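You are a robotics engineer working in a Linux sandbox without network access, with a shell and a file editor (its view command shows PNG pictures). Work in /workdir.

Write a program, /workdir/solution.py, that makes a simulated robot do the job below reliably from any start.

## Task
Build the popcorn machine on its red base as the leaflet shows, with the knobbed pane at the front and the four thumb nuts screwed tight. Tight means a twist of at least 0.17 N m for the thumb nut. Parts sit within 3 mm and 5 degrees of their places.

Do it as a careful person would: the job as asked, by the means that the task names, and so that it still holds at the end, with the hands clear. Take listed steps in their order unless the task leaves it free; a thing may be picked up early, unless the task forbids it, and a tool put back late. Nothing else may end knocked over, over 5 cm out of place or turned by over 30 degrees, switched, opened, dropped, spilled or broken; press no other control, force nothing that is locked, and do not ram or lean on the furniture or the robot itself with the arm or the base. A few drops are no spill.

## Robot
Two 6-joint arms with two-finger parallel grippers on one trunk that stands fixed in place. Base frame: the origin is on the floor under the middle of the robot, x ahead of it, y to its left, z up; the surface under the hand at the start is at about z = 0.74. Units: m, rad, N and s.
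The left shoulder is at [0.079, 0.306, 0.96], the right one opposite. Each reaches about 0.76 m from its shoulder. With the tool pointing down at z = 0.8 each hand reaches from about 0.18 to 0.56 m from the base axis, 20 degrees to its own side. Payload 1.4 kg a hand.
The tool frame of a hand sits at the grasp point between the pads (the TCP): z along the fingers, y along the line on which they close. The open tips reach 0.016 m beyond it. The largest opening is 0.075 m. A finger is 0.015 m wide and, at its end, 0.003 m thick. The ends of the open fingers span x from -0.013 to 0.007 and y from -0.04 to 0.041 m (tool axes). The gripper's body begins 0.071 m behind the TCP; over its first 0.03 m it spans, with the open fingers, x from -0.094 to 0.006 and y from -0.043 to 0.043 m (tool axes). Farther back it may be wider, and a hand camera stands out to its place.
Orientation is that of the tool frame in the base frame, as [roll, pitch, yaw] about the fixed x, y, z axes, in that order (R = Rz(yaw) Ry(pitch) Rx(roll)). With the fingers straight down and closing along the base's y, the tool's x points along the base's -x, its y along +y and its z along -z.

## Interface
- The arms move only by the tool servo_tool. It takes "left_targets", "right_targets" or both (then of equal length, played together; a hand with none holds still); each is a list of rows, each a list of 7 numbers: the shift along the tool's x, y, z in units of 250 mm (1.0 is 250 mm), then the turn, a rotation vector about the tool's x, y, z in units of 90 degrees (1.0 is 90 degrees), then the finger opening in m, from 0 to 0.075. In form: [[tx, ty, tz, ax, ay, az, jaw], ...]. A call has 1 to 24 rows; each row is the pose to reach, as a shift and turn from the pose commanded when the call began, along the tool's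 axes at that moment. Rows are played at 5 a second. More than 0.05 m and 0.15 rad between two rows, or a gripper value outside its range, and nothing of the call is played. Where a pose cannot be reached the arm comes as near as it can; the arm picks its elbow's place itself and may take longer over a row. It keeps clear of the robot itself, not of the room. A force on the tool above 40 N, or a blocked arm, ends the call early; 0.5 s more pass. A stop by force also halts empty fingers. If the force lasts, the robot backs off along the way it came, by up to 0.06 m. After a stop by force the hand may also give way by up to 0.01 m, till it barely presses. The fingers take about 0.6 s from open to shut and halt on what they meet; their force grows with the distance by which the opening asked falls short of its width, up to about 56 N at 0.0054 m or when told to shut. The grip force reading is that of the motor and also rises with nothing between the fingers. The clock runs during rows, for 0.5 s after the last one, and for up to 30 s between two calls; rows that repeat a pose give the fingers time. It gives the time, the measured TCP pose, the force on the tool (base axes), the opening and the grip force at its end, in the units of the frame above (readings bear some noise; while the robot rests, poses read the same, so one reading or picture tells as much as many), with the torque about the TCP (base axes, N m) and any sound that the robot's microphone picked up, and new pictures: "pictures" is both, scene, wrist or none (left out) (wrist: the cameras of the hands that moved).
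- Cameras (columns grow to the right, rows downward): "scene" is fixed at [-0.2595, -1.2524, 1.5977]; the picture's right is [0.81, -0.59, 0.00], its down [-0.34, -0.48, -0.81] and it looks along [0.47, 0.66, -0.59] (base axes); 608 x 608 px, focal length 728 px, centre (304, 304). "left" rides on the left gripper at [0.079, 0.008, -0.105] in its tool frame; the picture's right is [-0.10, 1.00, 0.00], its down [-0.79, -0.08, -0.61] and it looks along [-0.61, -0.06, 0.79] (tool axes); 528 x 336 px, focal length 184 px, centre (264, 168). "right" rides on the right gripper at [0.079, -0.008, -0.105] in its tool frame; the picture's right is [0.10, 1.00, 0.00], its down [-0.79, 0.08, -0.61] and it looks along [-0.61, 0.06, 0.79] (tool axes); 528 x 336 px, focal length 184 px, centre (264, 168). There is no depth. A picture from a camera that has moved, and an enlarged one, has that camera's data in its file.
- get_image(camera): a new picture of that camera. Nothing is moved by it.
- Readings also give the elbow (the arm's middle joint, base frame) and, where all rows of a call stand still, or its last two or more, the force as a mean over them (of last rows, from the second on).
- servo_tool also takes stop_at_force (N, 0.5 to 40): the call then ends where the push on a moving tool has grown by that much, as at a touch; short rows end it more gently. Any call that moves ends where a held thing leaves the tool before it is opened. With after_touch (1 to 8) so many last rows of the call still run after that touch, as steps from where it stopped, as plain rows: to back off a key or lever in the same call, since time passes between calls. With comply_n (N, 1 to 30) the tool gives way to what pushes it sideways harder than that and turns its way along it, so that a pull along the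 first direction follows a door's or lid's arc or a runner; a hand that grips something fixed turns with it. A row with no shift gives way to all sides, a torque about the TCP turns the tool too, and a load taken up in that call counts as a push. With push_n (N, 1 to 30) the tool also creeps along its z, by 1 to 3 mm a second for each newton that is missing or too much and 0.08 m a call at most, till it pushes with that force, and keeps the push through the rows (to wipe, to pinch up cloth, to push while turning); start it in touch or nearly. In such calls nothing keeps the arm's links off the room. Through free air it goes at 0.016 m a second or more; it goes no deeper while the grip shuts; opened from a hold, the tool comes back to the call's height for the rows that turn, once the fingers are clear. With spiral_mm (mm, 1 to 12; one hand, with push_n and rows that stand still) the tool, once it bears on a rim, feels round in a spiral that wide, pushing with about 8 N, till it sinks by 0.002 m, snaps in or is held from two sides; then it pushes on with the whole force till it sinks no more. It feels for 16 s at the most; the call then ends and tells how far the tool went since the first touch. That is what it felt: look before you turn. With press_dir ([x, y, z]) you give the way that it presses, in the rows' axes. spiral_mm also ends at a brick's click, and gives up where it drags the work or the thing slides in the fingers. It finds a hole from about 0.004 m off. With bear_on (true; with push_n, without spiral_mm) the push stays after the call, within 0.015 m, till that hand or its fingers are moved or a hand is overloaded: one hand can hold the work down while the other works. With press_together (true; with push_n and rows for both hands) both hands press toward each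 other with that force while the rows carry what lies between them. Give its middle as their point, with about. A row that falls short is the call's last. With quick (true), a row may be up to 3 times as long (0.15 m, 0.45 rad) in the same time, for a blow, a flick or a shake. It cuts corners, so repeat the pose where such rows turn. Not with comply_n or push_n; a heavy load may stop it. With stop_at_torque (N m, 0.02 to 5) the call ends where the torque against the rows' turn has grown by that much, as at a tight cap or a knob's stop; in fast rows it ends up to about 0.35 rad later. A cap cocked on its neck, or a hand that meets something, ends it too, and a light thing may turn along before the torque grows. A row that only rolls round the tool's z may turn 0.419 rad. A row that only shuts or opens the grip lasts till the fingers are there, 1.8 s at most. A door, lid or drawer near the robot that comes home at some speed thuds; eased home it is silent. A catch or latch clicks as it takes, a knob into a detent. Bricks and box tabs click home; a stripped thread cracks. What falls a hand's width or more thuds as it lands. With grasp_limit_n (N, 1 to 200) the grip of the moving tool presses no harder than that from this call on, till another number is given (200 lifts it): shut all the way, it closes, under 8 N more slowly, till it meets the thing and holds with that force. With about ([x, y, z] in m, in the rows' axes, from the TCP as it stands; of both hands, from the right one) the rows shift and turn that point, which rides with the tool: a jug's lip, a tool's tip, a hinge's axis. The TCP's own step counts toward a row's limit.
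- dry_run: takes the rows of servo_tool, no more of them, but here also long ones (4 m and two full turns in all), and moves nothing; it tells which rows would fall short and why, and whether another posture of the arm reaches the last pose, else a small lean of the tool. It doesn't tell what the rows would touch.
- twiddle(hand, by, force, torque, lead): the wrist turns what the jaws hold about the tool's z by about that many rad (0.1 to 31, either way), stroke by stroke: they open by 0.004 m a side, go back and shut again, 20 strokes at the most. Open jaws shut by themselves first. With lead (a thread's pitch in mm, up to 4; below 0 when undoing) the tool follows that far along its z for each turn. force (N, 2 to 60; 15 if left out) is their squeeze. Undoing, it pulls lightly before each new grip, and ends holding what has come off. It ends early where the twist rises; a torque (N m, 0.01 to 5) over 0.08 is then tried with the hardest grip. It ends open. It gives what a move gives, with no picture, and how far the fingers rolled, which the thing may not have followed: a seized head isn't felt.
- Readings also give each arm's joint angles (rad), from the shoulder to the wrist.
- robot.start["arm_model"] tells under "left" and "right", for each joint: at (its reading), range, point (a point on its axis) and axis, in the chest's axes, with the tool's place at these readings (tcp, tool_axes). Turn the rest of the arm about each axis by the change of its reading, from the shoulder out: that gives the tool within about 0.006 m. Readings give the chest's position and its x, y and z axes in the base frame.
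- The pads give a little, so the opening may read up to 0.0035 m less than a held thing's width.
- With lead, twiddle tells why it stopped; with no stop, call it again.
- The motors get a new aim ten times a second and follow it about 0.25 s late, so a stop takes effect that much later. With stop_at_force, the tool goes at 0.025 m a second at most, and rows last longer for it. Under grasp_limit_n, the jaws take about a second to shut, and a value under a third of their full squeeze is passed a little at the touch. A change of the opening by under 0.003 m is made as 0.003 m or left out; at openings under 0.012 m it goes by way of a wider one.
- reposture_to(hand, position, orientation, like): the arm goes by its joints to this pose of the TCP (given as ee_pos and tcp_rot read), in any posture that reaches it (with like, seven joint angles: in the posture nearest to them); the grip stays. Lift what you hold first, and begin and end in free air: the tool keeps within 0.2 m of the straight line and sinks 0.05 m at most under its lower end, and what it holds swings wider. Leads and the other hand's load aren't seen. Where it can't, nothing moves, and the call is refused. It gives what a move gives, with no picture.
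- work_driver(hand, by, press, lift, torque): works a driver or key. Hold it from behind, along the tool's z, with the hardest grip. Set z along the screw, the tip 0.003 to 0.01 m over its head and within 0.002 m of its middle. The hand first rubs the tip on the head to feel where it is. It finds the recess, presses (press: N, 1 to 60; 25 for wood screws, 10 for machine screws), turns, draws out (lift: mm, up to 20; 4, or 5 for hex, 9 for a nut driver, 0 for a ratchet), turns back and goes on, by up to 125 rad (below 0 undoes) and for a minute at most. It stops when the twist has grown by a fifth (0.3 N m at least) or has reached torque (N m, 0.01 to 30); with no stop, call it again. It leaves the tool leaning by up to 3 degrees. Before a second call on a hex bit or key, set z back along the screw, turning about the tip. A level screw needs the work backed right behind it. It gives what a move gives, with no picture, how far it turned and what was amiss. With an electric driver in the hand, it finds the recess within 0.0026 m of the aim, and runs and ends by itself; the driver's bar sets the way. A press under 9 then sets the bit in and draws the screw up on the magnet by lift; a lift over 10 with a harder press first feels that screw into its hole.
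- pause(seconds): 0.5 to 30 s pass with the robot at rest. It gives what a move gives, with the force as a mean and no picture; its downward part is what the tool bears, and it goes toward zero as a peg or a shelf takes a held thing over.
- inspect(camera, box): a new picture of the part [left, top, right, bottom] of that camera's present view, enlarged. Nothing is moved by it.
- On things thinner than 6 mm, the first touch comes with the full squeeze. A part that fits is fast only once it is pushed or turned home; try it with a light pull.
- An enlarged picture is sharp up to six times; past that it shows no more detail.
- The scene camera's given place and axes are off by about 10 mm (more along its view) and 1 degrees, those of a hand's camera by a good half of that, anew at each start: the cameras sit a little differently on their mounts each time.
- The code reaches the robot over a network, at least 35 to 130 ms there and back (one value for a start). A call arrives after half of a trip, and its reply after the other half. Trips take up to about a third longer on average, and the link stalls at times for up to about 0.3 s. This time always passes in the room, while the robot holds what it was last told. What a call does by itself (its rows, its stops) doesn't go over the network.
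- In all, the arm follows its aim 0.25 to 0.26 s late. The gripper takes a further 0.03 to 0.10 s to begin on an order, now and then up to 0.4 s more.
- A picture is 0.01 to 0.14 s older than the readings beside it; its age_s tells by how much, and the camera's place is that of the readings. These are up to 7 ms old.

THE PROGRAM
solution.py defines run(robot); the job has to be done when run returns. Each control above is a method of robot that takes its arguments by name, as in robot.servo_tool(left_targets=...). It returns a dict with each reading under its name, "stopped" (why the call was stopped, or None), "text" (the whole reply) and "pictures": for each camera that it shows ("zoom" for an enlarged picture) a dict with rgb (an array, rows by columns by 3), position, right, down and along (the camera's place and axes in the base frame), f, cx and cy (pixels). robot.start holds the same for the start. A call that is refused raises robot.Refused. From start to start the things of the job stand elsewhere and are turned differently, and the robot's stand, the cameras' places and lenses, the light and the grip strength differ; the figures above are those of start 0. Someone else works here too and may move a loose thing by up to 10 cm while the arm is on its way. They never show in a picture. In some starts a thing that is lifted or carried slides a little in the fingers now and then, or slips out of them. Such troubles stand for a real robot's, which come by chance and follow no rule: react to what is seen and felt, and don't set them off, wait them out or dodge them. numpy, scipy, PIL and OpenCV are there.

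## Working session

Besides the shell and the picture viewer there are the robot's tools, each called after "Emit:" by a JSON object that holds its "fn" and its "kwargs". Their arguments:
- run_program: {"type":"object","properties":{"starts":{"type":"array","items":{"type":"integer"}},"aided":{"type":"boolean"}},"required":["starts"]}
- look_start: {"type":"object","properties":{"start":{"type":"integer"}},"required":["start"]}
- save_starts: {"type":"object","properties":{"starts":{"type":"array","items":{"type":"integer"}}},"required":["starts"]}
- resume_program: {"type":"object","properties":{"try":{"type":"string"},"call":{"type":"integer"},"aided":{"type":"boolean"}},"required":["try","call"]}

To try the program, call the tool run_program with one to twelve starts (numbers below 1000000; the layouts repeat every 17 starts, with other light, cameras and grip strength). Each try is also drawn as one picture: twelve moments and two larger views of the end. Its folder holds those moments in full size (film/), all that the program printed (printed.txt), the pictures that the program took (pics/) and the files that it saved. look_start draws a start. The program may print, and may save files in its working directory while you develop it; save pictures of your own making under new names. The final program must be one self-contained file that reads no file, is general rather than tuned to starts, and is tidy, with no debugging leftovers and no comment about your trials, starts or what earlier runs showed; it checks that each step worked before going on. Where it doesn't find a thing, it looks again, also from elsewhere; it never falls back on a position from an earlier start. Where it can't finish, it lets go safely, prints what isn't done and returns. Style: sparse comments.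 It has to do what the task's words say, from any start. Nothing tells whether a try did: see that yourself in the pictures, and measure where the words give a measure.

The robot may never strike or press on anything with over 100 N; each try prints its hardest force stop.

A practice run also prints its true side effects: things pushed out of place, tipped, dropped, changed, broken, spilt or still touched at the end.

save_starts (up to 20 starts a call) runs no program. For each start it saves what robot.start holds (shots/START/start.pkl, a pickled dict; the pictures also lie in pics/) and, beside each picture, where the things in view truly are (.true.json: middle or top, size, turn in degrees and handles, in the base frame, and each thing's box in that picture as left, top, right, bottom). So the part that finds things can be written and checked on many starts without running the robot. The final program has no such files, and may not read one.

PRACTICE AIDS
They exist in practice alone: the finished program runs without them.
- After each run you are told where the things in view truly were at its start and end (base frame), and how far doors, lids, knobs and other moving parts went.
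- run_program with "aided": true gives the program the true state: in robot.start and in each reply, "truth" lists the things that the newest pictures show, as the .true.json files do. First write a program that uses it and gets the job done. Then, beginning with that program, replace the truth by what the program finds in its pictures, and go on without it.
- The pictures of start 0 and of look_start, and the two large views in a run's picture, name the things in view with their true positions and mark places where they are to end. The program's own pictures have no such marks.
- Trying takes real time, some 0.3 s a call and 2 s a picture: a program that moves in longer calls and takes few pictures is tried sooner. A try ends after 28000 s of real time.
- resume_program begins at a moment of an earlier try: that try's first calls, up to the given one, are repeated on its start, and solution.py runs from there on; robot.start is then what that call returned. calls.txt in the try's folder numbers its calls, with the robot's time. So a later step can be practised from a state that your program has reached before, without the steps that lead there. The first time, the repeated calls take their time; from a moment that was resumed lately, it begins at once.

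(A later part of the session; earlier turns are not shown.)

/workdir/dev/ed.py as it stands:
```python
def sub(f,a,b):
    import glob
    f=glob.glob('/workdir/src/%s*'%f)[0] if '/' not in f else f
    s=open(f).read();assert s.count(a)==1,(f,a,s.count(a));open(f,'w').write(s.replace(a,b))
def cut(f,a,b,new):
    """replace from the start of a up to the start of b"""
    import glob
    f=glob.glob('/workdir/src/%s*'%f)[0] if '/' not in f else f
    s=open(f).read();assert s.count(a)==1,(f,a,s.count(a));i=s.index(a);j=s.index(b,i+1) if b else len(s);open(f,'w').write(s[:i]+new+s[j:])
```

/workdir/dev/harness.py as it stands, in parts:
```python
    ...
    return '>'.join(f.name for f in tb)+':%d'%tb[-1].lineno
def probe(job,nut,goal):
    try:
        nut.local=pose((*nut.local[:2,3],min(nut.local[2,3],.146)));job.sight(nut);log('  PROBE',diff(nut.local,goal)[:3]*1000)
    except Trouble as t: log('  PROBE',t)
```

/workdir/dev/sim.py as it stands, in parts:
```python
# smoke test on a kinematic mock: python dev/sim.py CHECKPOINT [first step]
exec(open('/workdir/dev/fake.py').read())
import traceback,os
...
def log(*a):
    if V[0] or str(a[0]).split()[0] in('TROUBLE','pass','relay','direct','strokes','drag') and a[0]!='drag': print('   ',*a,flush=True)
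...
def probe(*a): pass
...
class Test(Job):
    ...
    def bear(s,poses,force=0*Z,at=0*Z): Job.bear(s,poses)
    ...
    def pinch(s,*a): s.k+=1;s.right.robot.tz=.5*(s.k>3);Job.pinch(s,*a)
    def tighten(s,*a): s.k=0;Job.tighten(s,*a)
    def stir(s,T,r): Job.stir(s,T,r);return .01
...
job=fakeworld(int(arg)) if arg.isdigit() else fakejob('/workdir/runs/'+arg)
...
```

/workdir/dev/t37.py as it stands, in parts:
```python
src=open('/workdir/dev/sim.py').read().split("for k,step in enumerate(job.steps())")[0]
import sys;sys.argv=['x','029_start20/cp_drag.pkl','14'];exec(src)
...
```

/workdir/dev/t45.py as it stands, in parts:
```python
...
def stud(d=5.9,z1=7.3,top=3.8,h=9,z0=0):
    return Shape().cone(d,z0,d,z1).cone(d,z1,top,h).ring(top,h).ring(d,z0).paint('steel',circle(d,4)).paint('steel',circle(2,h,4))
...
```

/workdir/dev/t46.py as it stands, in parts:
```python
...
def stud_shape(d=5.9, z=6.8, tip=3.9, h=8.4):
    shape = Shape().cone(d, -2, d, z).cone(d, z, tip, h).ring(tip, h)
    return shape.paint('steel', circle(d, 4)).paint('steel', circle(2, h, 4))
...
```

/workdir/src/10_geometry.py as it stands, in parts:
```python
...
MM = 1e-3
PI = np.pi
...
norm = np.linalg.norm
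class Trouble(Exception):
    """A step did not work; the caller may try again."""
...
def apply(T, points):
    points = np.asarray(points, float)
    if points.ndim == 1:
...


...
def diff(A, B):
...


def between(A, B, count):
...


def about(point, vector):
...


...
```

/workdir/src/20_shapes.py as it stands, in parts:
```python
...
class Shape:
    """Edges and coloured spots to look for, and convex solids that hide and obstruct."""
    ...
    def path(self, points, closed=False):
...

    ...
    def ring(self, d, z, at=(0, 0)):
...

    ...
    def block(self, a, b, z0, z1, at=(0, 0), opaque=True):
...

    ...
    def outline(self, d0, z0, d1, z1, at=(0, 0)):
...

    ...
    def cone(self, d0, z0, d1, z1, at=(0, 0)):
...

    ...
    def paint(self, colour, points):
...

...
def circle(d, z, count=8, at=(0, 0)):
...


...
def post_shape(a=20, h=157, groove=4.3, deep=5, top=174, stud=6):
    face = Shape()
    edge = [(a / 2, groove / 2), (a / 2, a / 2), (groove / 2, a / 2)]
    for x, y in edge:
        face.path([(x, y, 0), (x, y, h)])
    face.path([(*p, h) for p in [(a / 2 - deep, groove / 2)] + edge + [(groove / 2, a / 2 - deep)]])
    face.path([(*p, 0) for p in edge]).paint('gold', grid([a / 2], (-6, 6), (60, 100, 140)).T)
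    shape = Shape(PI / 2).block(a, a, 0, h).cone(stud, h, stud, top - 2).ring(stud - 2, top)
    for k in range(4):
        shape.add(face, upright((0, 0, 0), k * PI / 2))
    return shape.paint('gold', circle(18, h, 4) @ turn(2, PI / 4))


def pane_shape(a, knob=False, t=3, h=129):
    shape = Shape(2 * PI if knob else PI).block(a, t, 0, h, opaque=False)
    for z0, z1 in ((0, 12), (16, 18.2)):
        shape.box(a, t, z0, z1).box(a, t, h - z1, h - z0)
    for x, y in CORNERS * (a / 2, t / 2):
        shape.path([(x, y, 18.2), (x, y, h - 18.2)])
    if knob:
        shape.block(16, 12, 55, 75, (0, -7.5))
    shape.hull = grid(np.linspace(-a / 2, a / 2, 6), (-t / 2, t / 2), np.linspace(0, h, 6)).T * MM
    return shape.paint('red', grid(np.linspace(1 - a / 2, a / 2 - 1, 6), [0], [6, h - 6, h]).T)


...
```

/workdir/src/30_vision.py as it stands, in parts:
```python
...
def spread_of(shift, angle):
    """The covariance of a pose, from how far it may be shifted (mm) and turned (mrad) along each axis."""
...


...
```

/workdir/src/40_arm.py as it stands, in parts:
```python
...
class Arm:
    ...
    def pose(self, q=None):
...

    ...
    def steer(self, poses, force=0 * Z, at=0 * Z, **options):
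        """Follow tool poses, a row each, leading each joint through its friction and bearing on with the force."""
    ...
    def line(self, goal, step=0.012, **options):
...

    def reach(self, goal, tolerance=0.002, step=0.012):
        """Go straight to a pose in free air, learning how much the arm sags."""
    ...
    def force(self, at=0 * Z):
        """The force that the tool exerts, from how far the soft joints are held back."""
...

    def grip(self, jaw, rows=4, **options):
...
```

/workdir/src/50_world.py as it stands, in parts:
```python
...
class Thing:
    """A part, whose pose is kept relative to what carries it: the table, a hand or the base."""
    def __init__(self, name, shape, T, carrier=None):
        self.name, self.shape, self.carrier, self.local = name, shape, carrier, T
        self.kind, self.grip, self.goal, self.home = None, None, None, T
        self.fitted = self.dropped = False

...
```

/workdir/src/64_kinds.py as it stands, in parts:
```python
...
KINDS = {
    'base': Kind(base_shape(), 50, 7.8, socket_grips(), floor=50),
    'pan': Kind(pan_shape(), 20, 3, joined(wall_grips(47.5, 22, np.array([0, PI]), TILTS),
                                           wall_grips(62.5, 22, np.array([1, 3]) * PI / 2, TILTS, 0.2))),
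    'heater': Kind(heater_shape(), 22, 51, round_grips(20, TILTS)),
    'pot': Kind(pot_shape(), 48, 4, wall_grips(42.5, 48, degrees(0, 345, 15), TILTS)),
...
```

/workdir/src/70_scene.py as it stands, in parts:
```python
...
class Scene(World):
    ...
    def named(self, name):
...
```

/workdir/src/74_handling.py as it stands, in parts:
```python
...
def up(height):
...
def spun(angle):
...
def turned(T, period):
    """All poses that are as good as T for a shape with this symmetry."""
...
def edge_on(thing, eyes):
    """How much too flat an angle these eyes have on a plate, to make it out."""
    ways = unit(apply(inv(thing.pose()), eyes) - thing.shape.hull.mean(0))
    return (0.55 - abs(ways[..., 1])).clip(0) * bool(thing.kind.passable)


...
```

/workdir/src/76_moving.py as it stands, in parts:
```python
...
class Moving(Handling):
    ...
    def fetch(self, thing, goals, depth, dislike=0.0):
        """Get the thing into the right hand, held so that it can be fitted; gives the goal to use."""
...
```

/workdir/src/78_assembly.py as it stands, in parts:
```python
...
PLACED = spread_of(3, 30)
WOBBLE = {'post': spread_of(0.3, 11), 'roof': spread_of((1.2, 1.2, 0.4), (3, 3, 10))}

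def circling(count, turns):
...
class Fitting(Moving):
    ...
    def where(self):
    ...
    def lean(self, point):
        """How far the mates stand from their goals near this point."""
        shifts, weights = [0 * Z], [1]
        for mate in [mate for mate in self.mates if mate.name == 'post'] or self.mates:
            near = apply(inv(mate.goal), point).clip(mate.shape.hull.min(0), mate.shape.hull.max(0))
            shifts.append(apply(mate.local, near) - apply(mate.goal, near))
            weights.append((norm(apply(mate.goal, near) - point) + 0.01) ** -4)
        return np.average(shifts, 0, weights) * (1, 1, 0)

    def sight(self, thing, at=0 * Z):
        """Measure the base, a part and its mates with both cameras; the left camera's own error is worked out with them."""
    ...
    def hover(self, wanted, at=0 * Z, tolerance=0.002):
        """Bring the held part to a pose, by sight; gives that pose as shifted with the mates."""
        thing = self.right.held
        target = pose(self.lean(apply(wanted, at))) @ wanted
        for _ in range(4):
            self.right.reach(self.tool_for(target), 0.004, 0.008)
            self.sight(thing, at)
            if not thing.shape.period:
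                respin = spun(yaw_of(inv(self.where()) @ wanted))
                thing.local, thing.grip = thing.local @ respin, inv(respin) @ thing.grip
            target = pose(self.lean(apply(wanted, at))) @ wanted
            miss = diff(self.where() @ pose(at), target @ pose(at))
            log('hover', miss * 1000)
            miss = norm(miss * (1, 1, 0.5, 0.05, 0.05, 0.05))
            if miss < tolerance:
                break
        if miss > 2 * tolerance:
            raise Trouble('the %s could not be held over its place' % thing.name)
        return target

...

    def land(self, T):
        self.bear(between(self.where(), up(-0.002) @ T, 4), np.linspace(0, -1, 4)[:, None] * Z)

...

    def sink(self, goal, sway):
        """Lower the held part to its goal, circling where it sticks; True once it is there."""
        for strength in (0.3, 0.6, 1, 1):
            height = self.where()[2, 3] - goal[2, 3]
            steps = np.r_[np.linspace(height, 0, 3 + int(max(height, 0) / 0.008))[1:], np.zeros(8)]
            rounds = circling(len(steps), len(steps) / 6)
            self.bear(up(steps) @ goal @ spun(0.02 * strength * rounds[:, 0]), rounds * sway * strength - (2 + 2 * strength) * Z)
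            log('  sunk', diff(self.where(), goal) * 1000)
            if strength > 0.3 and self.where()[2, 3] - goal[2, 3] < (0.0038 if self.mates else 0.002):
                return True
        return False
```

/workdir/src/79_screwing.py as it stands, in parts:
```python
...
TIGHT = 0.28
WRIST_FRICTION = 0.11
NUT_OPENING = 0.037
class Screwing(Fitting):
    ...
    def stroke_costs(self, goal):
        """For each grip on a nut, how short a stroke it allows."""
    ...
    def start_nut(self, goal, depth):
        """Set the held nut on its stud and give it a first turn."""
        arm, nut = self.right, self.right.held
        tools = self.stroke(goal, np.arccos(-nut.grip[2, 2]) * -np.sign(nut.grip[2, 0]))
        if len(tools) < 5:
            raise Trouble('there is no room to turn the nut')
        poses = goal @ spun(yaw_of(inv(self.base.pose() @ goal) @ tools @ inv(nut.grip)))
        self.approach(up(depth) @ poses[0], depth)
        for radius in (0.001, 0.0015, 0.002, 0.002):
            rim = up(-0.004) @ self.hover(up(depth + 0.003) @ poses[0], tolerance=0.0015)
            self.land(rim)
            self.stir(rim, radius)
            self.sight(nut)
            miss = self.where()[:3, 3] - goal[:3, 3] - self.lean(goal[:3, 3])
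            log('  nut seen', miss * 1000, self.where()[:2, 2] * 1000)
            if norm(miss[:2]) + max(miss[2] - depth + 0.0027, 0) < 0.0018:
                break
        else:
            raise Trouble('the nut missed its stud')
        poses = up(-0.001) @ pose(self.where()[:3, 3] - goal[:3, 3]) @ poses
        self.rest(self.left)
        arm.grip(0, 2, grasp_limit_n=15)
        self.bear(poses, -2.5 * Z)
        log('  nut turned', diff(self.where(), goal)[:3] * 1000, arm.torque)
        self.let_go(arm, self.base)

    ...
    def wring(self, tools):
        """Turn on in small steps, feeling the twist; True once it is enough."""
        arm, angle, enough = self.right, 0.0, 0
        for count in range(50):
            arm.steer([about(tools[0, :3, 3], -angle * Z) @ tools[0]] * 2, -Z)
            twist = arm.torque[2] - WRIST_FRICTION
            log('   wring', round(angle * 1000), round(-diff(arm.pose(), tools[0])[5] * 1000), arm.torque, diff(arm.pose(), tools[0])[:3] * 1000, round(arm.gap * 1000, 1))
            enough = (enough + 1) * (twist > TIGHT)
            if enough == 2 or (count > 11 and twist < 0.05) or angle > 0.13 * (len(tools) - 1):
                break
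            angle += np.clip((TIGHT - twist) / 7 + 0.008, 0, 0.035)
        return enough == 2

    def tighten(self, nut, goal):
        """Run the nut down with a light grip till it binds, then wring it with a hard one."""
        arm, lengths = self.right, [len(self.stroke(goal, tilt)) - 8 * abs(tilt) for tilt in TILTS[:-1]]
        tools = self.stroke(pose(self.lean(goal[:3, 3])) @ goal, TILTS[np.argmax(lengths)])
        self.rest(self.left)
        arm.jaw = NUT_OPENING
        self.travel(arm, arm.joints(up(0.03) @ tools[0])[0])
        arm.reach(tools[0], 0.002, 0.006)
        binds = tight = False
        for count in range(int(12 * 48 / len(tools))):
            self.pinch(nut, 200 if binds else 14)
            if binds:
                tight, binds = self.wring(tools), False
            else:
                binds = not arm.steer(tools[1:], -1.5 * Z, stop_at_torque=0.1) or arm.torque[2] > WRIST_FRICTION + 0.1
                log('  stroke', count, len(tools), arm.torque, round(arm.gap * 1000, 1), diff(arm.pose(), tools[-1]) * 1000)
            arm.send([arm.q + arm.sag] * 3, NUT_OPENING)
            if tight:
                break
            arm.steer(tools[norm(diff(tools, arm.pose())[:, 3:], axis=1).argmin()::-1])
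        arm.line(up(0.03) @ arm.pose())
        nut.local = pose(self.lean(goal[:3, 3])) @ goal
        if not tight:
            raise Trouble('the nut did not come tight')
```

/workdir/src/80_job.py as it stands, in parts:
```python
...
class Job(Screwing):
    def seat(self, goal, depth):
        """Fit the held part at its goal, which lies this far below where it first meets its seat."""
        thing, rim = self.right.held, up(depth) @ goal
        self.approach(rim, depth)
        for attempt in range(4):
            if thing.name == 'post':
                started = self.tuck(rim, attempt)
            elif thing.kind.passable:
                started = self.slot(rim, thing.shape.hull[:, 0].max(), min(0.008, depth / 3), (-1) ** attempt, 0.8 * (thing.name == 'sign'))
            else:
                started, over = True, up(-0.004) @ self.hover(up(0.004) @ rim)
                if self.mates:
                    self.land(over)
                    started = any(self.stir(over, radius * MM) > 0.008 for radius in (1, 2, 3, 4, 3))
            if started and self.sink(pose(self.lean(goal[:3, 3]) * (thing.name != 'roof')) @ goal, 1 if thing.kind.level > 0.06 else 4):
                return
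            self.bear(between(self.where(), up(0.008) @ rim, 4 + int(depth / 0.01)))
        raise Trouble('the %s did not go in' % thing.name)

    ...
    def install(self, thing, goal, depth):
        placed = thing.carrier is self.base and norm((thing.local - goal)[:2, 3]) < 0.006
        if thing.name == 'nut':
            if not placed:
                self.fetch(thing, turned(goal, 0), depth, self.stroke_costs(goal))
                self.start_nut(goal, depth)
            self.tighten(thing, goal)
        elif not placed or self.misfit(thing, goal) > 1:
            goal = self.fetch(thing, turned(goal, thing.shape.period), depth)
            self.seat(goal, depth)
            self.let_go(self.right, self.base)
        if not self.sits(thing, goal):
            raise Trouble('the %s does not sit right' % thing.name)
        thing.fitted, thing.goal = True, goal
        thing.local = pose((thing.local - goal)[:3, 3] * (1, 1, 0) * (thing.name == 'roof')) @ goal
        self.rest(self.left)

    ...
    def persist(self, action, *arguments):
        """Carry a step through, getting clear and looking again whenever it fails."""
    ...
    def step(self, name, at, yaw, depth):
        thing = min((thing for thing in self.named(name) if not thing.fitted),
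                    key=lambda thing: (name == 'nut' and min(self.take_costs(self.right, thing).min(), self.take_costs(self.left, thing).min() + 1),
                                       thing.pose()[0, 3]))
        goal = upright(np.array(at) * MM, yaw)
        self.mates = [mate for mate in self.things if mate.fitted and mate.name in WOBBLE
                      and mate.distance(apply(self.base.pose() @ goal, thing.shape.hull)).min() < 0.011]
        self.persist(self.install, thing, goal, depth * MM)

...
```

```bash
cd /workdir && cat > /tmp/e1.py <<'E'
import sys;sys.path.insert(0,'/workdir/dev')
from ed import *
sub('20',"shape = Shape(PI / 2).block(a, a, 0, h).cone(stud, h, stud, top - 2).ring(stud - 2, top)",
 "shape = Shape(PI / 2).block(a, a, 0, h).block(stud, stud, h, top, opaque=False).outline(stud, h, stud, top - 2).ring(stud - 2, top)")
sub('20',"def pane_shape(",'''def stud_shape(d=5.9, z=7.4, tip=3.9, h=9):
    shape = Shape().cone(d, -1, d, z).cone(d, z, tip, h).ring(tip, h)
    return shape.paint('steel', circle(d, 4)).paint('steel', circle(2, h, 4))


def pane_shape(''')
sub('50',"self.kind, self.grip, self.goal, self.home = None, None, None, T","self.kind, self.grip, self.goal, self.home = None, None, T, T")
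sub('78',"'roof': spread_of((1.2, 1.2, 0.4), (3, 3, 10))}","'roof': spread_of((1.2, 1.2, 0.4), (3, 3, 10)), 'stud': spread_of((2, 2, 1), 3)}")
sub('78',"for mate in [mate for mate in self.mates if mate.name == 'post'] or self.mates:","for mate in [mate for mate in self.mates if mate.name == self.mates[-1].name]:")
cut('78',"    def land(self, T):","    def sink(",'''    def settle(self, T, deep):
        """Land the held part at T and circle ever wider, bearing lightly, till all of it has dropped this deep."""
        hull = self.right.held.shape.hull
        self.bear(between(self.where(), up(-deep - 0.0015) @ T, 5))
        for radius in (3, 4, 5, 6, 7, 0):
            drop = (apply(T, hull) - apply(self.where(), hull))[:, 2].min()
            log('  settle', radius, round(drop * 1000, 1), diff(self.where(), T) * 1000, self.right.force())
            if drop > deep or not radius:
                return deep < drop
            T = pose((self.where() - T)[:3, 3] * (0.3, 0.3, 0)) @ T
            self.bear(pose(radius * MM * circling(16, 1.75) - drop * Z) @ T @ spun(0.015 * circling(16, 4)[:, 0]), -2.2 * Z)

''')
cut('80',"                started, over = True,","            if started and self.sink",'''                over = up(-0.004) @ self.hover(up(0.004) @ rim)
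                started = not self.mates or self.settle(over, 0.003)
''')
cut('79',"        for radius in (0.001,","        poses = up(-0.001)",'''        for _ in range(4):
            over = self.hover(up(depth + 0.003) @ poses[0], tolerance=0.0015)
            if self.settle(up(stud.local[2, 3] + depth - over[2, 3]) @ over, 0.0015):
                break
            self.bear(between(self.where(), over, 3))
        else:
            raise Trouble('the nut missed its stud')
        probe(self, stud)
''')
sub('79',"arm, nut = self.right, self.right.held","arm, nut, stud = self.right, self.right.held, self.mates[-1]")
cut('79',"        arm, angle, enough = self.right, 0.0, 0","    def tighten",'''        arm, angle, twists = self.right, 0.0, [0, 0]
        while angle < 0.13 * (len(tools) - 1) and arm.gap > KINDS['nut'].least:
            arm.steer([about(tools[0, :3, 3], -angle * Z) @ tools[0]] * 2, -0.7 * Z)
            twists.append(arm.torque[2] - WRIST_FRICTION)
            twist = np.mean(twists[-3:])
            log('   wring', round(angle * 1000), round(-diff(arm.pose(), tools[0])[5] * 1000), round(arm.torque[2], 2), diff(arm.pose(), tools[0])[:3] * 1000, round(arm.gap * 1000, 1))
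            if twist > TIGHT or (angle > 0.4 and twist < 0.05):
                return twist > TIGHT
            angle += min((TIGHT - twist) / 7 + 0.01, 0.035)
        return False

''')
cut('79',"        arm.reach(tools[0], 0.002, 0.006)\n","        arm.line(up(0.03) @ arm.pose())",'''        binds = tight = False
        for count in range(int(12 * 48 / len(tools))):
            if norm(diff(arm.pose(), tools[0])[:3]) > 0.002:
                arm.reach(tools[0], 0.002, 0.006)
            self.pinch(nut, 200 if binds else 14)
            if binds:
                tight, binds = self.wring(tools), False
            else:
                binds = not arm.steer(tools[1:], -0.7 * Z, stop_at_torque=0.1) or arm.torque[2] > WRIST_FRICTION + 0.1
                log('  stroke', count, len(tools), round(arm.torque[2], 2), round(arm.gap * 1000, 1), diff(arm.pose(), tools[-1]) * 1000)
            arm.grip(NUT_OPENING, 3)
            if tight:
                break
            back = tools[norm(diff(tools, arm.pose())[:, 3:], axis=1).argmin()::-1]
            if binds:
                arm.reach(back[0], 0.003, 0.006)
            arm.steer(back)
''')
sub('80',"self.fetch(thing, turned(goal, 0), depth, self.stroke_costs(goal))","self.fetch(thing, turned(up(0.005) @ goal, 0), depth, self.stroke_costs(goal))")
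sub('80',"        self.persist(self.install, thing, goal, depth * MM)","""        if name == 'nut':
            self.mates = [*self.named('roof'), Thing('stud', stud_shape(), goal, self.base)]
        self.persist(self.install, thing, goal, depth * MM)""")
cut('/workdir/dev/harness.py',"def probe(job,nut,goal):",None,'''def probe(job,stud):
    try:
        job.sight(job.right.held);log('  PROBE',diff(job.where(),stud.local)[:3]*1000,(stud.local-stud.goal)[:3,3]*1000)
    except Trouble as t: log('  PROBE',t)
''')
E
python /tmp/e1.py && cat dev/sim.py && cat dev/mix.sh build.sh
```

```text
# smoke test on a kinematic mock: python dev/sim.py CHECKPOINT [first step]
exec(open('/workdir/dev/fake.py').read())
import traceback,os
np.set_printoptions(precision=1)
V=[int(os.environ.get("V",0))]
def log(*a):
    if V[0] or str(a[0]).split()[0] in('TROUBLE','pass','relay','direct','strokes','drag') and a[0]!='drag': print('   ',*a,flush=True)
def seen(*a): pass
def shot(*a): pass
def probe(*a): pass
def where_from(job):
    tb=traceback.extract_tb(sys.exc_info()[2]);return '>'.join(f.name for f in tb)+':%d'%tb[-1].lineno
class Spy: n=0
class Mock:
    class Refused(Exception): pass
    def __init__(s,job):
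        s.job=job;s.start=job.left.robot.start;s.t=0;s.pics=0;s.calls=0;s.last={'right_ft_torque':0,'right_grip_force':0}
        s.q={a.name:a.q.copy() for a in(job.left,job.right)};s.cmd={a.name:forward(a.aim,a.side) for a in(job.left,job.right)};s.gap={a.name:a.gap for a in(job.left,job.right)}
        for a in(job.left,job.right): a.robot=s;a.bias=0*a.bias
    def reply(s):
        s.calls+=1;out={'stopped':None}
        for n,side in(('left',1),('right',-1)):
            T=forward(s.q[n],side);out.update({n+'_ee_pos':T[:3,3],n+'_tcp_rot':Rotation.from_matrix(T[:3,:3]).as_euler('xyz'),n+'_finger_gap':s.gap[n],n+'_ft_torque':[0,0,getattr(s,'tz',0)]})
        return out
    def servo_tool(s,left_targets=None,right_targets=None,**o):
        n='left' if left_targets else 'right';arm=getattr(s.job,n);rows=np.array(left_targets or right_targets);assert len(rows)<=24
        prev=np.eye(4)
        for r in rows:
            D=pose(r[:3]*.25,matrix(r[3:6]*PI/2));d=diff(D,prev);prev=D
            if norm(d[:3])>.05*(3 if o.get('quick') else 1) or norm(d[3:])>.15*(3 if o.get('quick') else 1): raise s.Refused('step')
            T=s.cmd[n]@D;a=inverse(T,arm.side)[0];s.q[n]=s.q[n].clip(a-DEADBAND,a+DEADBAND)
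        s.cmd[n]=T;s.t+=len(rows)*.2+.6
        if rows[-1,6]>0: s.gap[n]=rows[-1,6]
        elif not arm.held: s.gap[n]=min((t for t in s.job.things if t.kind),key=lambda t:t.distance(apply(arm.pose(),[(0,0,.012)]))[0]).kind.width
        return s.reply()
    def reposture_to(s,hand,position,orientation,like):
        s.cmd[hand]=pose(position,Rotation.from_euler('xyz',orientation).as_matrix());return s.reply()
    def get_image(s,camera,key=None):
        s.pics+=1;arm=getattr(s.job,camera);T=forward(s.q[camera],arm.side)@arm.given_mount
        return {'pictures':{key or camera:dict(s.start['pictures'][camera],position=T[:3,3],right=T[:3,0],down=T[:3,1],along=T[:3,2])}}
    def inspect(s,camera,box): return s.get_image(camera,'zoom')
class Test(Job):
    k=0
    def match(s,views,prior,spread,others=()): return prior,.7,np.diag([1e7]*3+[1e4]*3),np.zeros(6)
    def bear(s,poses,force=0*Z,at=0*Z): Job.bear(s,poses)
    def drag(s,grip,path): s.base.put(path[-1])
    def misfit(s,*a): Job.misfit(s,*a);return 0
    def pinch(s,*a): s.k+=1;s.right.robot.tz=.5*(s.k>3);Job.pinch(s,*a)
    def tighten(s,*a): s.k=0;Job.tighten(s,*a)
    def stir(s,T,r): Job.stir(s,T,r);return .01
    def let_go(s,arm,carrier=None):
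        th=arm.held;Job.let_go(s,arm,carrier)
    def install(s,thing,goal,depth):
        Job.install(s,thing,goal,depth);thing.local=thing.goal
arg=sys.argv[1]
job=fakeworld(int(arg)) if arg.isdigit() else fakejob('/workdir/runs/'+arg)
job.__class__=Test;m=Mock(job);job.mates=[];job.doubt=0
for t in job.things:
    t.goal=t.home=t.local;t.dropped=False
done=sum(t.fitted for t in job.things);first=int(sys.argv[2]) if len(sys.argv)>2 else 0
for k,step in enumerate(job.steps()):
    if k<done: continue
    if k<first:
        t=min((t for t in job.named(step[0]) if not t.fitted),key=lambda t:t.pose()[0,3]);t.carrier=job.base;t.local=t.goal=upright(np.array(step[1])*MM,step[2]);t.fitted=True;continue
    t0,s0,p0,c0=time.time(),m.t,m.pics,m.calls
    try: job.step(*step)
    except Trouble as e: print('FAILED',e);break
    print(k,step[0],'cpu %.0f sim %.0f pics %d calls %d'%(time.time()-t0,m.t-s0,m.pics-p0,m.calls-c0),flush=True)
job.withdraw()
#!/bin/bash
# dev/mix.sh 'LIMIT=..;MODES={};PAIR=()'
cd /workdir; cp dev/w_mix.py dev/_w.py; echo "$1" >> dev/_w.py; ./build.sh _w.py
#!/bin/bash
# ./build.sh [wrapper.py] : concatenates src (and the development harness and a wrapper) into solution.py
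cd /workdir; cat src/*.py > solution.py
if [ -n "$1" ]; then cat dev/harness.py dev/$1 >> solution.py; fi
python -m py_compile solution.py && wc -l < solution.py
```

```bash
cd /workdir && python - <<'E'
import sys;sys.path.insert(0,'/workdir/dev')
from ed import *
sub('74',"* bool(thing.kind.passable)","* bool(thing.kind and thing.kind.passable)")
sub('/workdir/dev/sim.py',"    def stir(s,T,r): Job.stir(s,T,r);return .01","    def settle(s,T,d): Job.settle(s,T,d+.004);Job.settle(s,T,d);return True")
E
./build.sh && timeout 550 python dev/sim.py 029_start20/cp_drag.pkl 13 2>&1 | tail -30
```

```text
2222
    direct roof 1.68
    relay roof right 2.28 [ 325.9 -698.4  737.7] [  0. -10.  27.] [-0.3  0.  -0.9]
13 roof cpu 3 sim 53 pics 16 calls 20
    strokes [ 3  2  0  0 19 21 21  2]
    direct nut 1.0
14 nut cpu 3 sim 108 pics 16 calls 44
    strokes [ 5  7 14 24 24 24 23 12]
    direct nut 0.87
15 nut cpu 6 sim 125 pics 16 calls 52
    strokes [ 6  7 24 24 24 24 23 13]
    direct nut 1.46
16 nut cpu 4 sim 115 pics 16 calls 49
    strokes [10 24 24 24 24 24 23 21]
    direct nut 1.14
17 nut cpu 3 sim 114 pics 16 calls 48
    direct cup 0.74
18 cup cpu 3 sim 45 pics 16 calls 19
    direct sign inf
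    pass 2.3 [(24, array([ 330. ,   70. , 1006.7]), array([-43.,   0.,  56.]), array([ 0.6,  0. , -0.8]), array([28.7,  0. , 56. ]), array([-0.9,  0. , -0.5]))]
19 sign cpu 4 sim 95 pics 22 calls 51
```

```bash
cd /workdir && dev/mix.sh 'LIMIT=130;PAIR=();MODES={};SETS={(6,15):dict(TIGHT=.5),(6,16):dict(TIGHT=.28)}'
```

```text
2325
```

Emit:
{"fn": "run_program", "kwargs": {"starts": [6,8,9,10,11,13], "aided": true}}

```text
start 6: the program ran to its end; ended at 1541 s after 1007 calls; force stops 0; side effects: none; picture: runs/032_start6/film.png
truly, at the start (base frame, m): popcorn machine base middle [0.515, -0.104, 0.792], turned -92.0 degrees; steel pan middle [0.324, -0.539, 0.75], turned -106.0 degrees; heater ring middle [0.292, -0.371, 0.751], turned -111.0 degrees; popping pot middle [0.547, -0.319, 0.764], turned 93.0 degrees; brass stirrer middle [0.297, -0.248, 0.757], turned -103.0 degrees; popping pot lid middle [0.427, -0.282, 0.755], turned -74.0 degrees; corner post middle [0.39, 0.255, 0.833], turned -90.0 degrees; corner post middle [0.45, 0.255, 0.833], turned -90.0 degrees; corner post middle [0.51, 0.255, 0.833], turned -90.0 degrees; corner post middle [0.57, 0.255, 0.833], turned -90.0 degrees; wide pane middle [0.58, 0.1, 0.809], turned -90.0 degrees; narrow pane middle [0.53, 0.1, 0.809], turned -90.0 degrees; narrow pane middle [0.48, 0.1, 0.809], turned -90.0 degrees; serving pane middle [0.424, 0.1, 0.809], turned -90.0 degrees; machine roof middle [0.547, -0.558, 0.754], turned -57.0 degrees; popcorn sign middle [0.38, 0.1, 0.784], turned -90.0 degrees
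truly, at the end (base frame, m): popcorn machine base middle [0.386, -0.384, 0.792], turned -150.0 degrees; steel pan middle [0.388, -0.386, 0.796], turned 30.0 degrees; heater ring middle [0.387, -0.387, 0.8], turned -89.0 degrees; popping pot middle [0.387, -0.387, 0.835], turned 60.0 degrees; popping pot lid middle [0.386, -0.388, 0.868], turned -118.0 degrees; corner post middle [0.489, -0.402, 0.849], turned -150.0 degrees; corner post middle [0.423, -0.29, 0.849], turned -150.0 degrees; corner post middle [0.351, -0.483, 0.849], turned 120.0 degrees; corner post middle [0.285, -0.37, 0.849], turned 120.0 degrees; wide pane middle [0.42, -0.443, 0.854], turned -150.0 degrees; narrow pane middle [0.318, -0.427, 0.854], turned 121.0 degrees; narrow pane middle [0.457, -0.347, 0.854], turned 120.0 degrees; serving pane middle [0.351, -0.325, 0.854], turned -149.0 degrees; machine roof middle [0.547, -0.558, 0.754], turned -57.0 degrees; popcorn sign middle [0.38, 0.1, 0.784], turned -90.0 degrees; kernel cup middle [0.354, -0.111, 0.761], turned 54.0 degrees

start 8: the program ran to its end; ended at 3652 s after 2236 calls; force stops 6, the hardest at 50 N; side effects: none; picture: runs/032_start8/film.png
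truly, at the start (base frame, m): popcorn machine base middle [0.461, -0.157, 0.792], turned -95.0 degrees; steel pan middle [0.316, -0.551, 0.75], turned 26.0 degrees; heater ring middle [0.293, -0.421, 0.751], turned -131.0 degrees; popping pot middle [0.621, -0.37, 0.764], turned -101.0 degrees; brass stirrer middle [0.297, -0.337, 0.757], turned 87.0 degrees; popping pot lid middle [0.46, -0.372, 0.755], turned -64.0 degrees; corner post middle [0.39, 0.205, 0.833], turned -90.0 degrees; corner post middle [0.45, 0.205, 0.833], turned -90.0 degrees; corner post middle [0.51, 0.205, 0.833], turned -90.0 degrees; corner post middle [0.57, 0.205, 0.833], turned -90.0 degrees; wide pane middle [0.58, 0.05, 0.809], turned -90.0 degrees; narrow pane middle [0.53, 0.05, 0.809], turned -90.0 degrees; narrow pane middle [0.48, 0.05, 0.809], turned -90.0 degrees; serving pane middle [0.424, 0.05, 0.809], turned -90.0 degrees; machine roof middle [0.521, -0.605, 0.754], turned 77.0 degrees; popcorn sign middle [0.38, 0.05, 0.784], turned -90.0 degrees
truly, at the end (base frame, m): popcorn machine base middle [0.35, -0.306, 0.792], turned -152.0 degrees; steel pan middle [0.352, -0.308, 0.796], turned 28.0 degrees; popping pot middle [0.352, -0.309, 0.835], turned -143.0 degrees; popping pot lid middle [0.351, -0.308, 0.868], turned -86.0 degrees; corner post middle [0.452, -0.329, 0.849], turned -152.0 degrees; corner post middle [0.392, -0.214, 0.849], turned -152.0 degrees; corner post middle [0.311, -0.403, 0.849], turned 118.0 degrees; corner post middle [0.251, -0.289, 0.849], turned -152.0 degrees; wide pane middle [0.381, -0.366, 0.854], turned -152.0 degrees; narrow pane middle [0.281, -0.347, 0.855], turned 118.0 degrees; narrow pane middle [0.422, -0.272, 0.854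], turned 118.0 degrees; serving pane middle [0.318, -0.246, 0.854], turned -152.0 degrees; machine roof middle [0.353, -0.308, 0.934], turned -153.0 degrees; popcorn sign middle [0.385, 0.053, 0.799], turned -90.0 degrees; kernel cup middle [0.276, -0.148, 0.761], turned 57.0 degrees; thumb nut middle [0.392, -0.214, 0.936], turned 0.0 degrees

start 9: the program ran to its end; ended at 3083 s after 1701 calls; force stops 0; side effects: none; picture: runs/032_start9/film.png
truly, at the start (base frame, m): popcorn machine base middle [0.46, -0.162, 0.792], turned -87.0 degrees; steel pan middle [0.33, -0.543, 0.75], turned -21.0 degrees; heater ring middle [0.284, -0.401, 0.751], turned -80.0 degrees; popping pot middle [0.651, -0.191, 0.764], turned 141.0 degrees; brass stirrer middle [0.307, -0.312, 0.757], turned 45.0 degrees; popping pot lid middle [0.425, -0.346, 0.755], turned -90.0 degrees; corner post middle [0.39, 0.205, 0.833], turned -90.0 degrees; corner post middle [0.45, 0.205, 0.833], turned -90.0 degrees; corner post middle [0.51, 0.205, 0.833], turned -90.0 degrees; corner post middle [0.57, 0.205, 0.833], turned -90.0 degrees; wide pane middle [0.58, 0.05, 0.809], turned -90.0 degrees; narrow pane middle [0.53, 0.05, 0.809], turned -90.0 degrees; narrow pane middle [0.48, 0.05, 0.809], turned -90.0 degrees; serving pane middle [0.424, 0.05, 0.809], turned -90.0 degrees; machine roof middle [0.556, -0.542, 0.754], turned -69.0 degrees; popcorn sign middle [0.38, 0.05, 0.784], turned -90.0 degrees
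truly, at the end (base frame, m): popcorn machine base middle [0.384, -0.35, 0.792], turned -143.0 degrees; steel pan middle [0.385, -0.352, 0.796], turned 37.0 degrees; popping pot middle [0.385, -0.353, 0.835], turned 68.0 degrees; popping pot lid middle [0.385, -0.352, 0.868], turned -125.0 degrees; corner post middle [0.489, -0.355, 0.849], turned 126.0 degrees; corner post middle [0.41, -0.252, 0.849], turned -144.0 degrees; corner post middle [0.362, -0.452, 0.849], turned 127.0 degrees; corner post middle [0.283, -0.349, 0.849], turned 126.0 degrees; wide pane middle [0.425, -0.403, 0.854], turned -143.0 degrees; narrow pane middle [0.323, -0.401, 0.854], turned 128.0 degrees; narrow pane middle [0.45, -0.304, 0.854], turned 128.0 degrees; serving pane middle [0.343, -0.296, 0.854], turned -142.0 degrees; machine roof middle [0.388, -0.353, 0.934], turned -142.0 degrees; popcorn sign middle [0.382, -0.345, 0.964], turned -142.0 degrees; kernel cup middle [0.411, -0.382, 0.931], turned -116.0 degrees; thumb nut middle [0.362, -0.452, 0.936], turned -23.0 degrees

start 10: the program ran to its end; ended at 4194 s after 2255 calls; force stops 0; side effects: pm sign is still touched; picture: runs/032_start10/film.png
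truly, at the start (base frame, m): popcorn machine base middle [0.474, -0.117, 0.792], turned -91.0 degrees; steel pan middle [0.339, -0.581, 0.75], turned -117.0 degrees; heater ring middle [0.296, -0.354, 0.751], turned 156.0 degrees; popping pot middle [0.575, -0.336, 0.764], turned -34.0 degrees; brass stirrer middle [0.653, -0.116, 0.757], turned 52.0 degrees; popping pot lid middle [0.441, -0.345, 0.755], turned -83.0 degrees; corner post middle [0.39, 0.255, 0.833], turned -90.0 degrees; corner post middle [0.45, 0.255, 0.833], turned -90.0 degrees; corner post middle [0.51, 0.255, 0.833], turned -90.0 degrees; corner post middle [0.57, 0.255, 0.833], turned -90.0 degrees; wide pane middle [0.58, 0.1, 0.809], turned -90.0 degrees; narrow pane middle [0.53, 0.1, 0.809], turned -90.0 degrees; narrow pane middle [0.48, 0.1, 0.809], turned -90.0 degrees; serving pane middle [0.424, 0.1, 0.809], turned -90.0 degrees; machine roof middle [0.577, -0.572, 0.754], turned 104.0 degrees; popcorn sign middle [0.38, 0.1, 0.784], turned -90.0 degrees
truly, at the end (base frame, m): popcorn machine base middle [0.363, -0.268, 0.792], turned -178.0 degrees; steel pan middle [0.363, -0.271, 0.796], turned 2.0 degrees; heater ring middle [0.363, -0.272, 0.8], turned 111.0 degrees; popping pot middle [0.362, -0.271, 0.835], turned -98.0 degrees; popping pot lid middle [0.361, -0.271, 0.868], turned -124.0 degrees; corner post middle [0.446, -0.333, 0.849], turned -179.0 degrees; corner post middle [0.44, -0.203, 0.849], turned -178.0 degrees; corner post middle [0.285, -0.34, 0.849], turned 93.0 degrees; wide pane middle [0.365, -0.336, 0.854], turned -178.0 degrees; narrow pane middle [0.282, -0.275, 0.854], turned 92.0 degrees; narrow pane middle [0.442, -0.268, 0.854], turned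 93.0 degrees; serving pane middle [0.359, -0.2, 0.854], turned -178.0 degrees; machine roof middle [0.361, -0.27, 0.934], turned -177.0 degrees; popcorn sign middle [0.201, -0.53, 1.052], turned -60.0 degrees; kernel cup middle [0.384, -0.649, 0.761], turned -60.0 degrees; thumb nut middle [0.306, 0.22, 0.748], turned -31.0 degrees
While withdrawing: the right arm is held back
While withdrawing: the right arm is held back

start 11: the program ran to its end; ended at 3546 s after 1754 calls; force stops 10, the hardest at 45 N; side effects: pm back on the floor; pm roof is still touched; picture: runs/032_start11/film.png
truly, at the start (base frame, m): popcorn machine base middle [0.514, -0.107, 0.792], turned -93.0 degrees; steel pan middle [0.381, -0.529, 0.75], turned 104.0 degrees; heater ring middle [0.369, -0.36, 0.751], turned 92.0 degrees; popping pot middle [0.635, -0.365, 0.764], turned -20.0 degrees; brass stirrer middle [0.359, -0.25, 0.757], turned -88.0 degrees; popping pot lid middle [0.464, -0.371, 0.755], turned 84.0 degrees; corner post middle [0.44, 0.255, 0.833], turned -90.0 degrees; corner post middle [0.5, 0.255, 0.833], turned -90.0 degrees; corner post middle [0.56, 0.255, 0.833], turned -90.0 degrees; corner post middle [0.62, 0.255, 0.833], turned -90.0 degrees; wide pane middle [0.63, 0.1, 0.809], turned -90.0 degrees; narrow pane middle [0.58, 0.1, 0.809], turned -90.0 degrees; narrow pane middle [0.53, 0.1, 0.809], turned -90.0 degrees; serving pane middle [0.474, 0.1, 0.809], turned -90.0 degrees; machine roof middle [0.584, -0.548, 0.754], turned 0.0 degrees; popcorn sign middle [0.43, 0.1, 0.784], turned -90.0 degrees
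truly, at the end (base frame, m): popcorn machine base middle [0.378, -0.418, 0.792], turned -151.0 degrees; steel pan middle [0.379, -0.419, 0.796], turned -151.0 degrees; popping pot middle [0.38, -0.421, 0.835], turned -62.0 degrees; popping pot lid middle [0.381, -0.422, 0.868], turned 51.0 degrees; corner post middle [0.481, -0.439, 0.849], turned 119.0 degrees; corner post middle [0.418, -0.325, 0.849], turned -151.0 degrees; corner post middle [0.341, -0.516, 0.849], turned 119.0 degrees; corner post middle [0.278, -0.402, 0.849], turned 119.0 degrees; wide pane middle [-0.059, -0.581, 0.001], turned 37.0 degrees; narrow pane middle [0.309, -0.459, 0.854], turned 119.0 degrees; narrow pane middle [0.449, -0.381, 0.854], turned 119.0 degrees; serving pane middle [0.345, -0.358, 0.854], turned -151.0 degrees; machine roof middle [0.099, -0.268, 1.078], turned -154.0 degrees; popcorn sign middle [0.43, 0.1, 0.784], turned -90.0 degrees; kernel cup middle [0.337, -0.076, 0.761], turned -3.0 degrees; thumb nut middle [0.374, 0.211, 0.748], turned 16.0 degrees
While withdrawing: the right arm was stopped on its way
While withdrawing: no free way for the right arm
While withdrawing: no free way for the right arm
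While withdrawing: no free way for the right arm
While withdrawing: no free way for the right arm

start 13: the program ran to its end; ended at 3729 s after 2028 calls; force stops 0; side effects: none; picture: runs/032_start13/film.png
truly, at the start (base frame, m): popcorn machine base middle [0.544, -0.102, 0.792], turned 9.0 degrees; steel pan middle [0.312, -0.499, 0.75], turned -50.0 degrees; heater ring middle [0.32, -0.176, 0.751], turned -118.0 degrees; popping pot middle [0.605, -0.274, 0.764], turned 96.0 degrees; brass stirrer middle [0.307, -0.302, 0.757], turned 28.0 degrees; popping pot lid middle [0.479, -0.295, 0.755], turned -94.0 degrees; corner post middle [0.39, 0.255, 0.833], turned -90.0 degrees; corner post middle [0.45, 0.255, 0.833], turned -90.0 degrees; corner post middle [0.51, 0.255, 0.833], turned -90.0 degrees; corner post middle [0.57, 0.255, 0.833], turned -90.0 degrees; wide pane middle [0.58, 0.1, 0.809], turned -90.0 degrees; narrow pane middle [0.53, 0.1, 0.809], turned -90.0 degrees; narrow pane middle [0.48, 0.1, 0.809], turned -90.0 degrees; serving pane middle [0.424, 0.1, 0.809], turned -90.0 degrees; machine roof middle [0.54, -0.525, 0.754], turned 133.0 degrees; popcorn sign middle [0.38, 0.1, 0.784], turned -90.0 degrees
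truly, at the end (base frame, m): popcorn machine base middle [0.396, -0.342, 0.792], turned 39.0 degrees; steel pan middle [0.394, -0.339, 0.796], turned 39.0 degrees; heater ring middle [0.394, -0.339, 0.8], turned -99.0 degrees; popping pot middle [0.394, -0.34, 0.835], turned 137.0 degrees; brass stirrer middle [0.401, -0.335, 0.832], turned 36.0 degrees; popping pot lid middle [0.394, -0.339, 0.868], turned -45.0 degrees; corner post middle [0.497, -0.341, 0.849], turned -142.0 degrees; corner post middle [0.416, -0.239, 0.849], turned -142.0 degrees; corner post middle [0.372, -0.441, 0.849], turned 128.0 degrees; corner post middle [0.291, -0.34, 0.849], turned 127.0 degrees; wide pane middle [0.353, -0.29, 0.854], turned -141.0 degrees; narrow pane middle [0.332, -0.391, 0.854], turned 129.0 degrees; narrow pane middle [0.457, -0.29, 0.854], turned 129.0 degrees; serving pane middle [0.439, -0.395, 0.854], turned 39.0 degrees; machine roof middle [0.396, -0.34, 0.934], turned 39.0 degrees; popcorn sign middle [0.402, -0.348, 0.964], turned 39.0 degrees
Looking again: the post rack was not found
```

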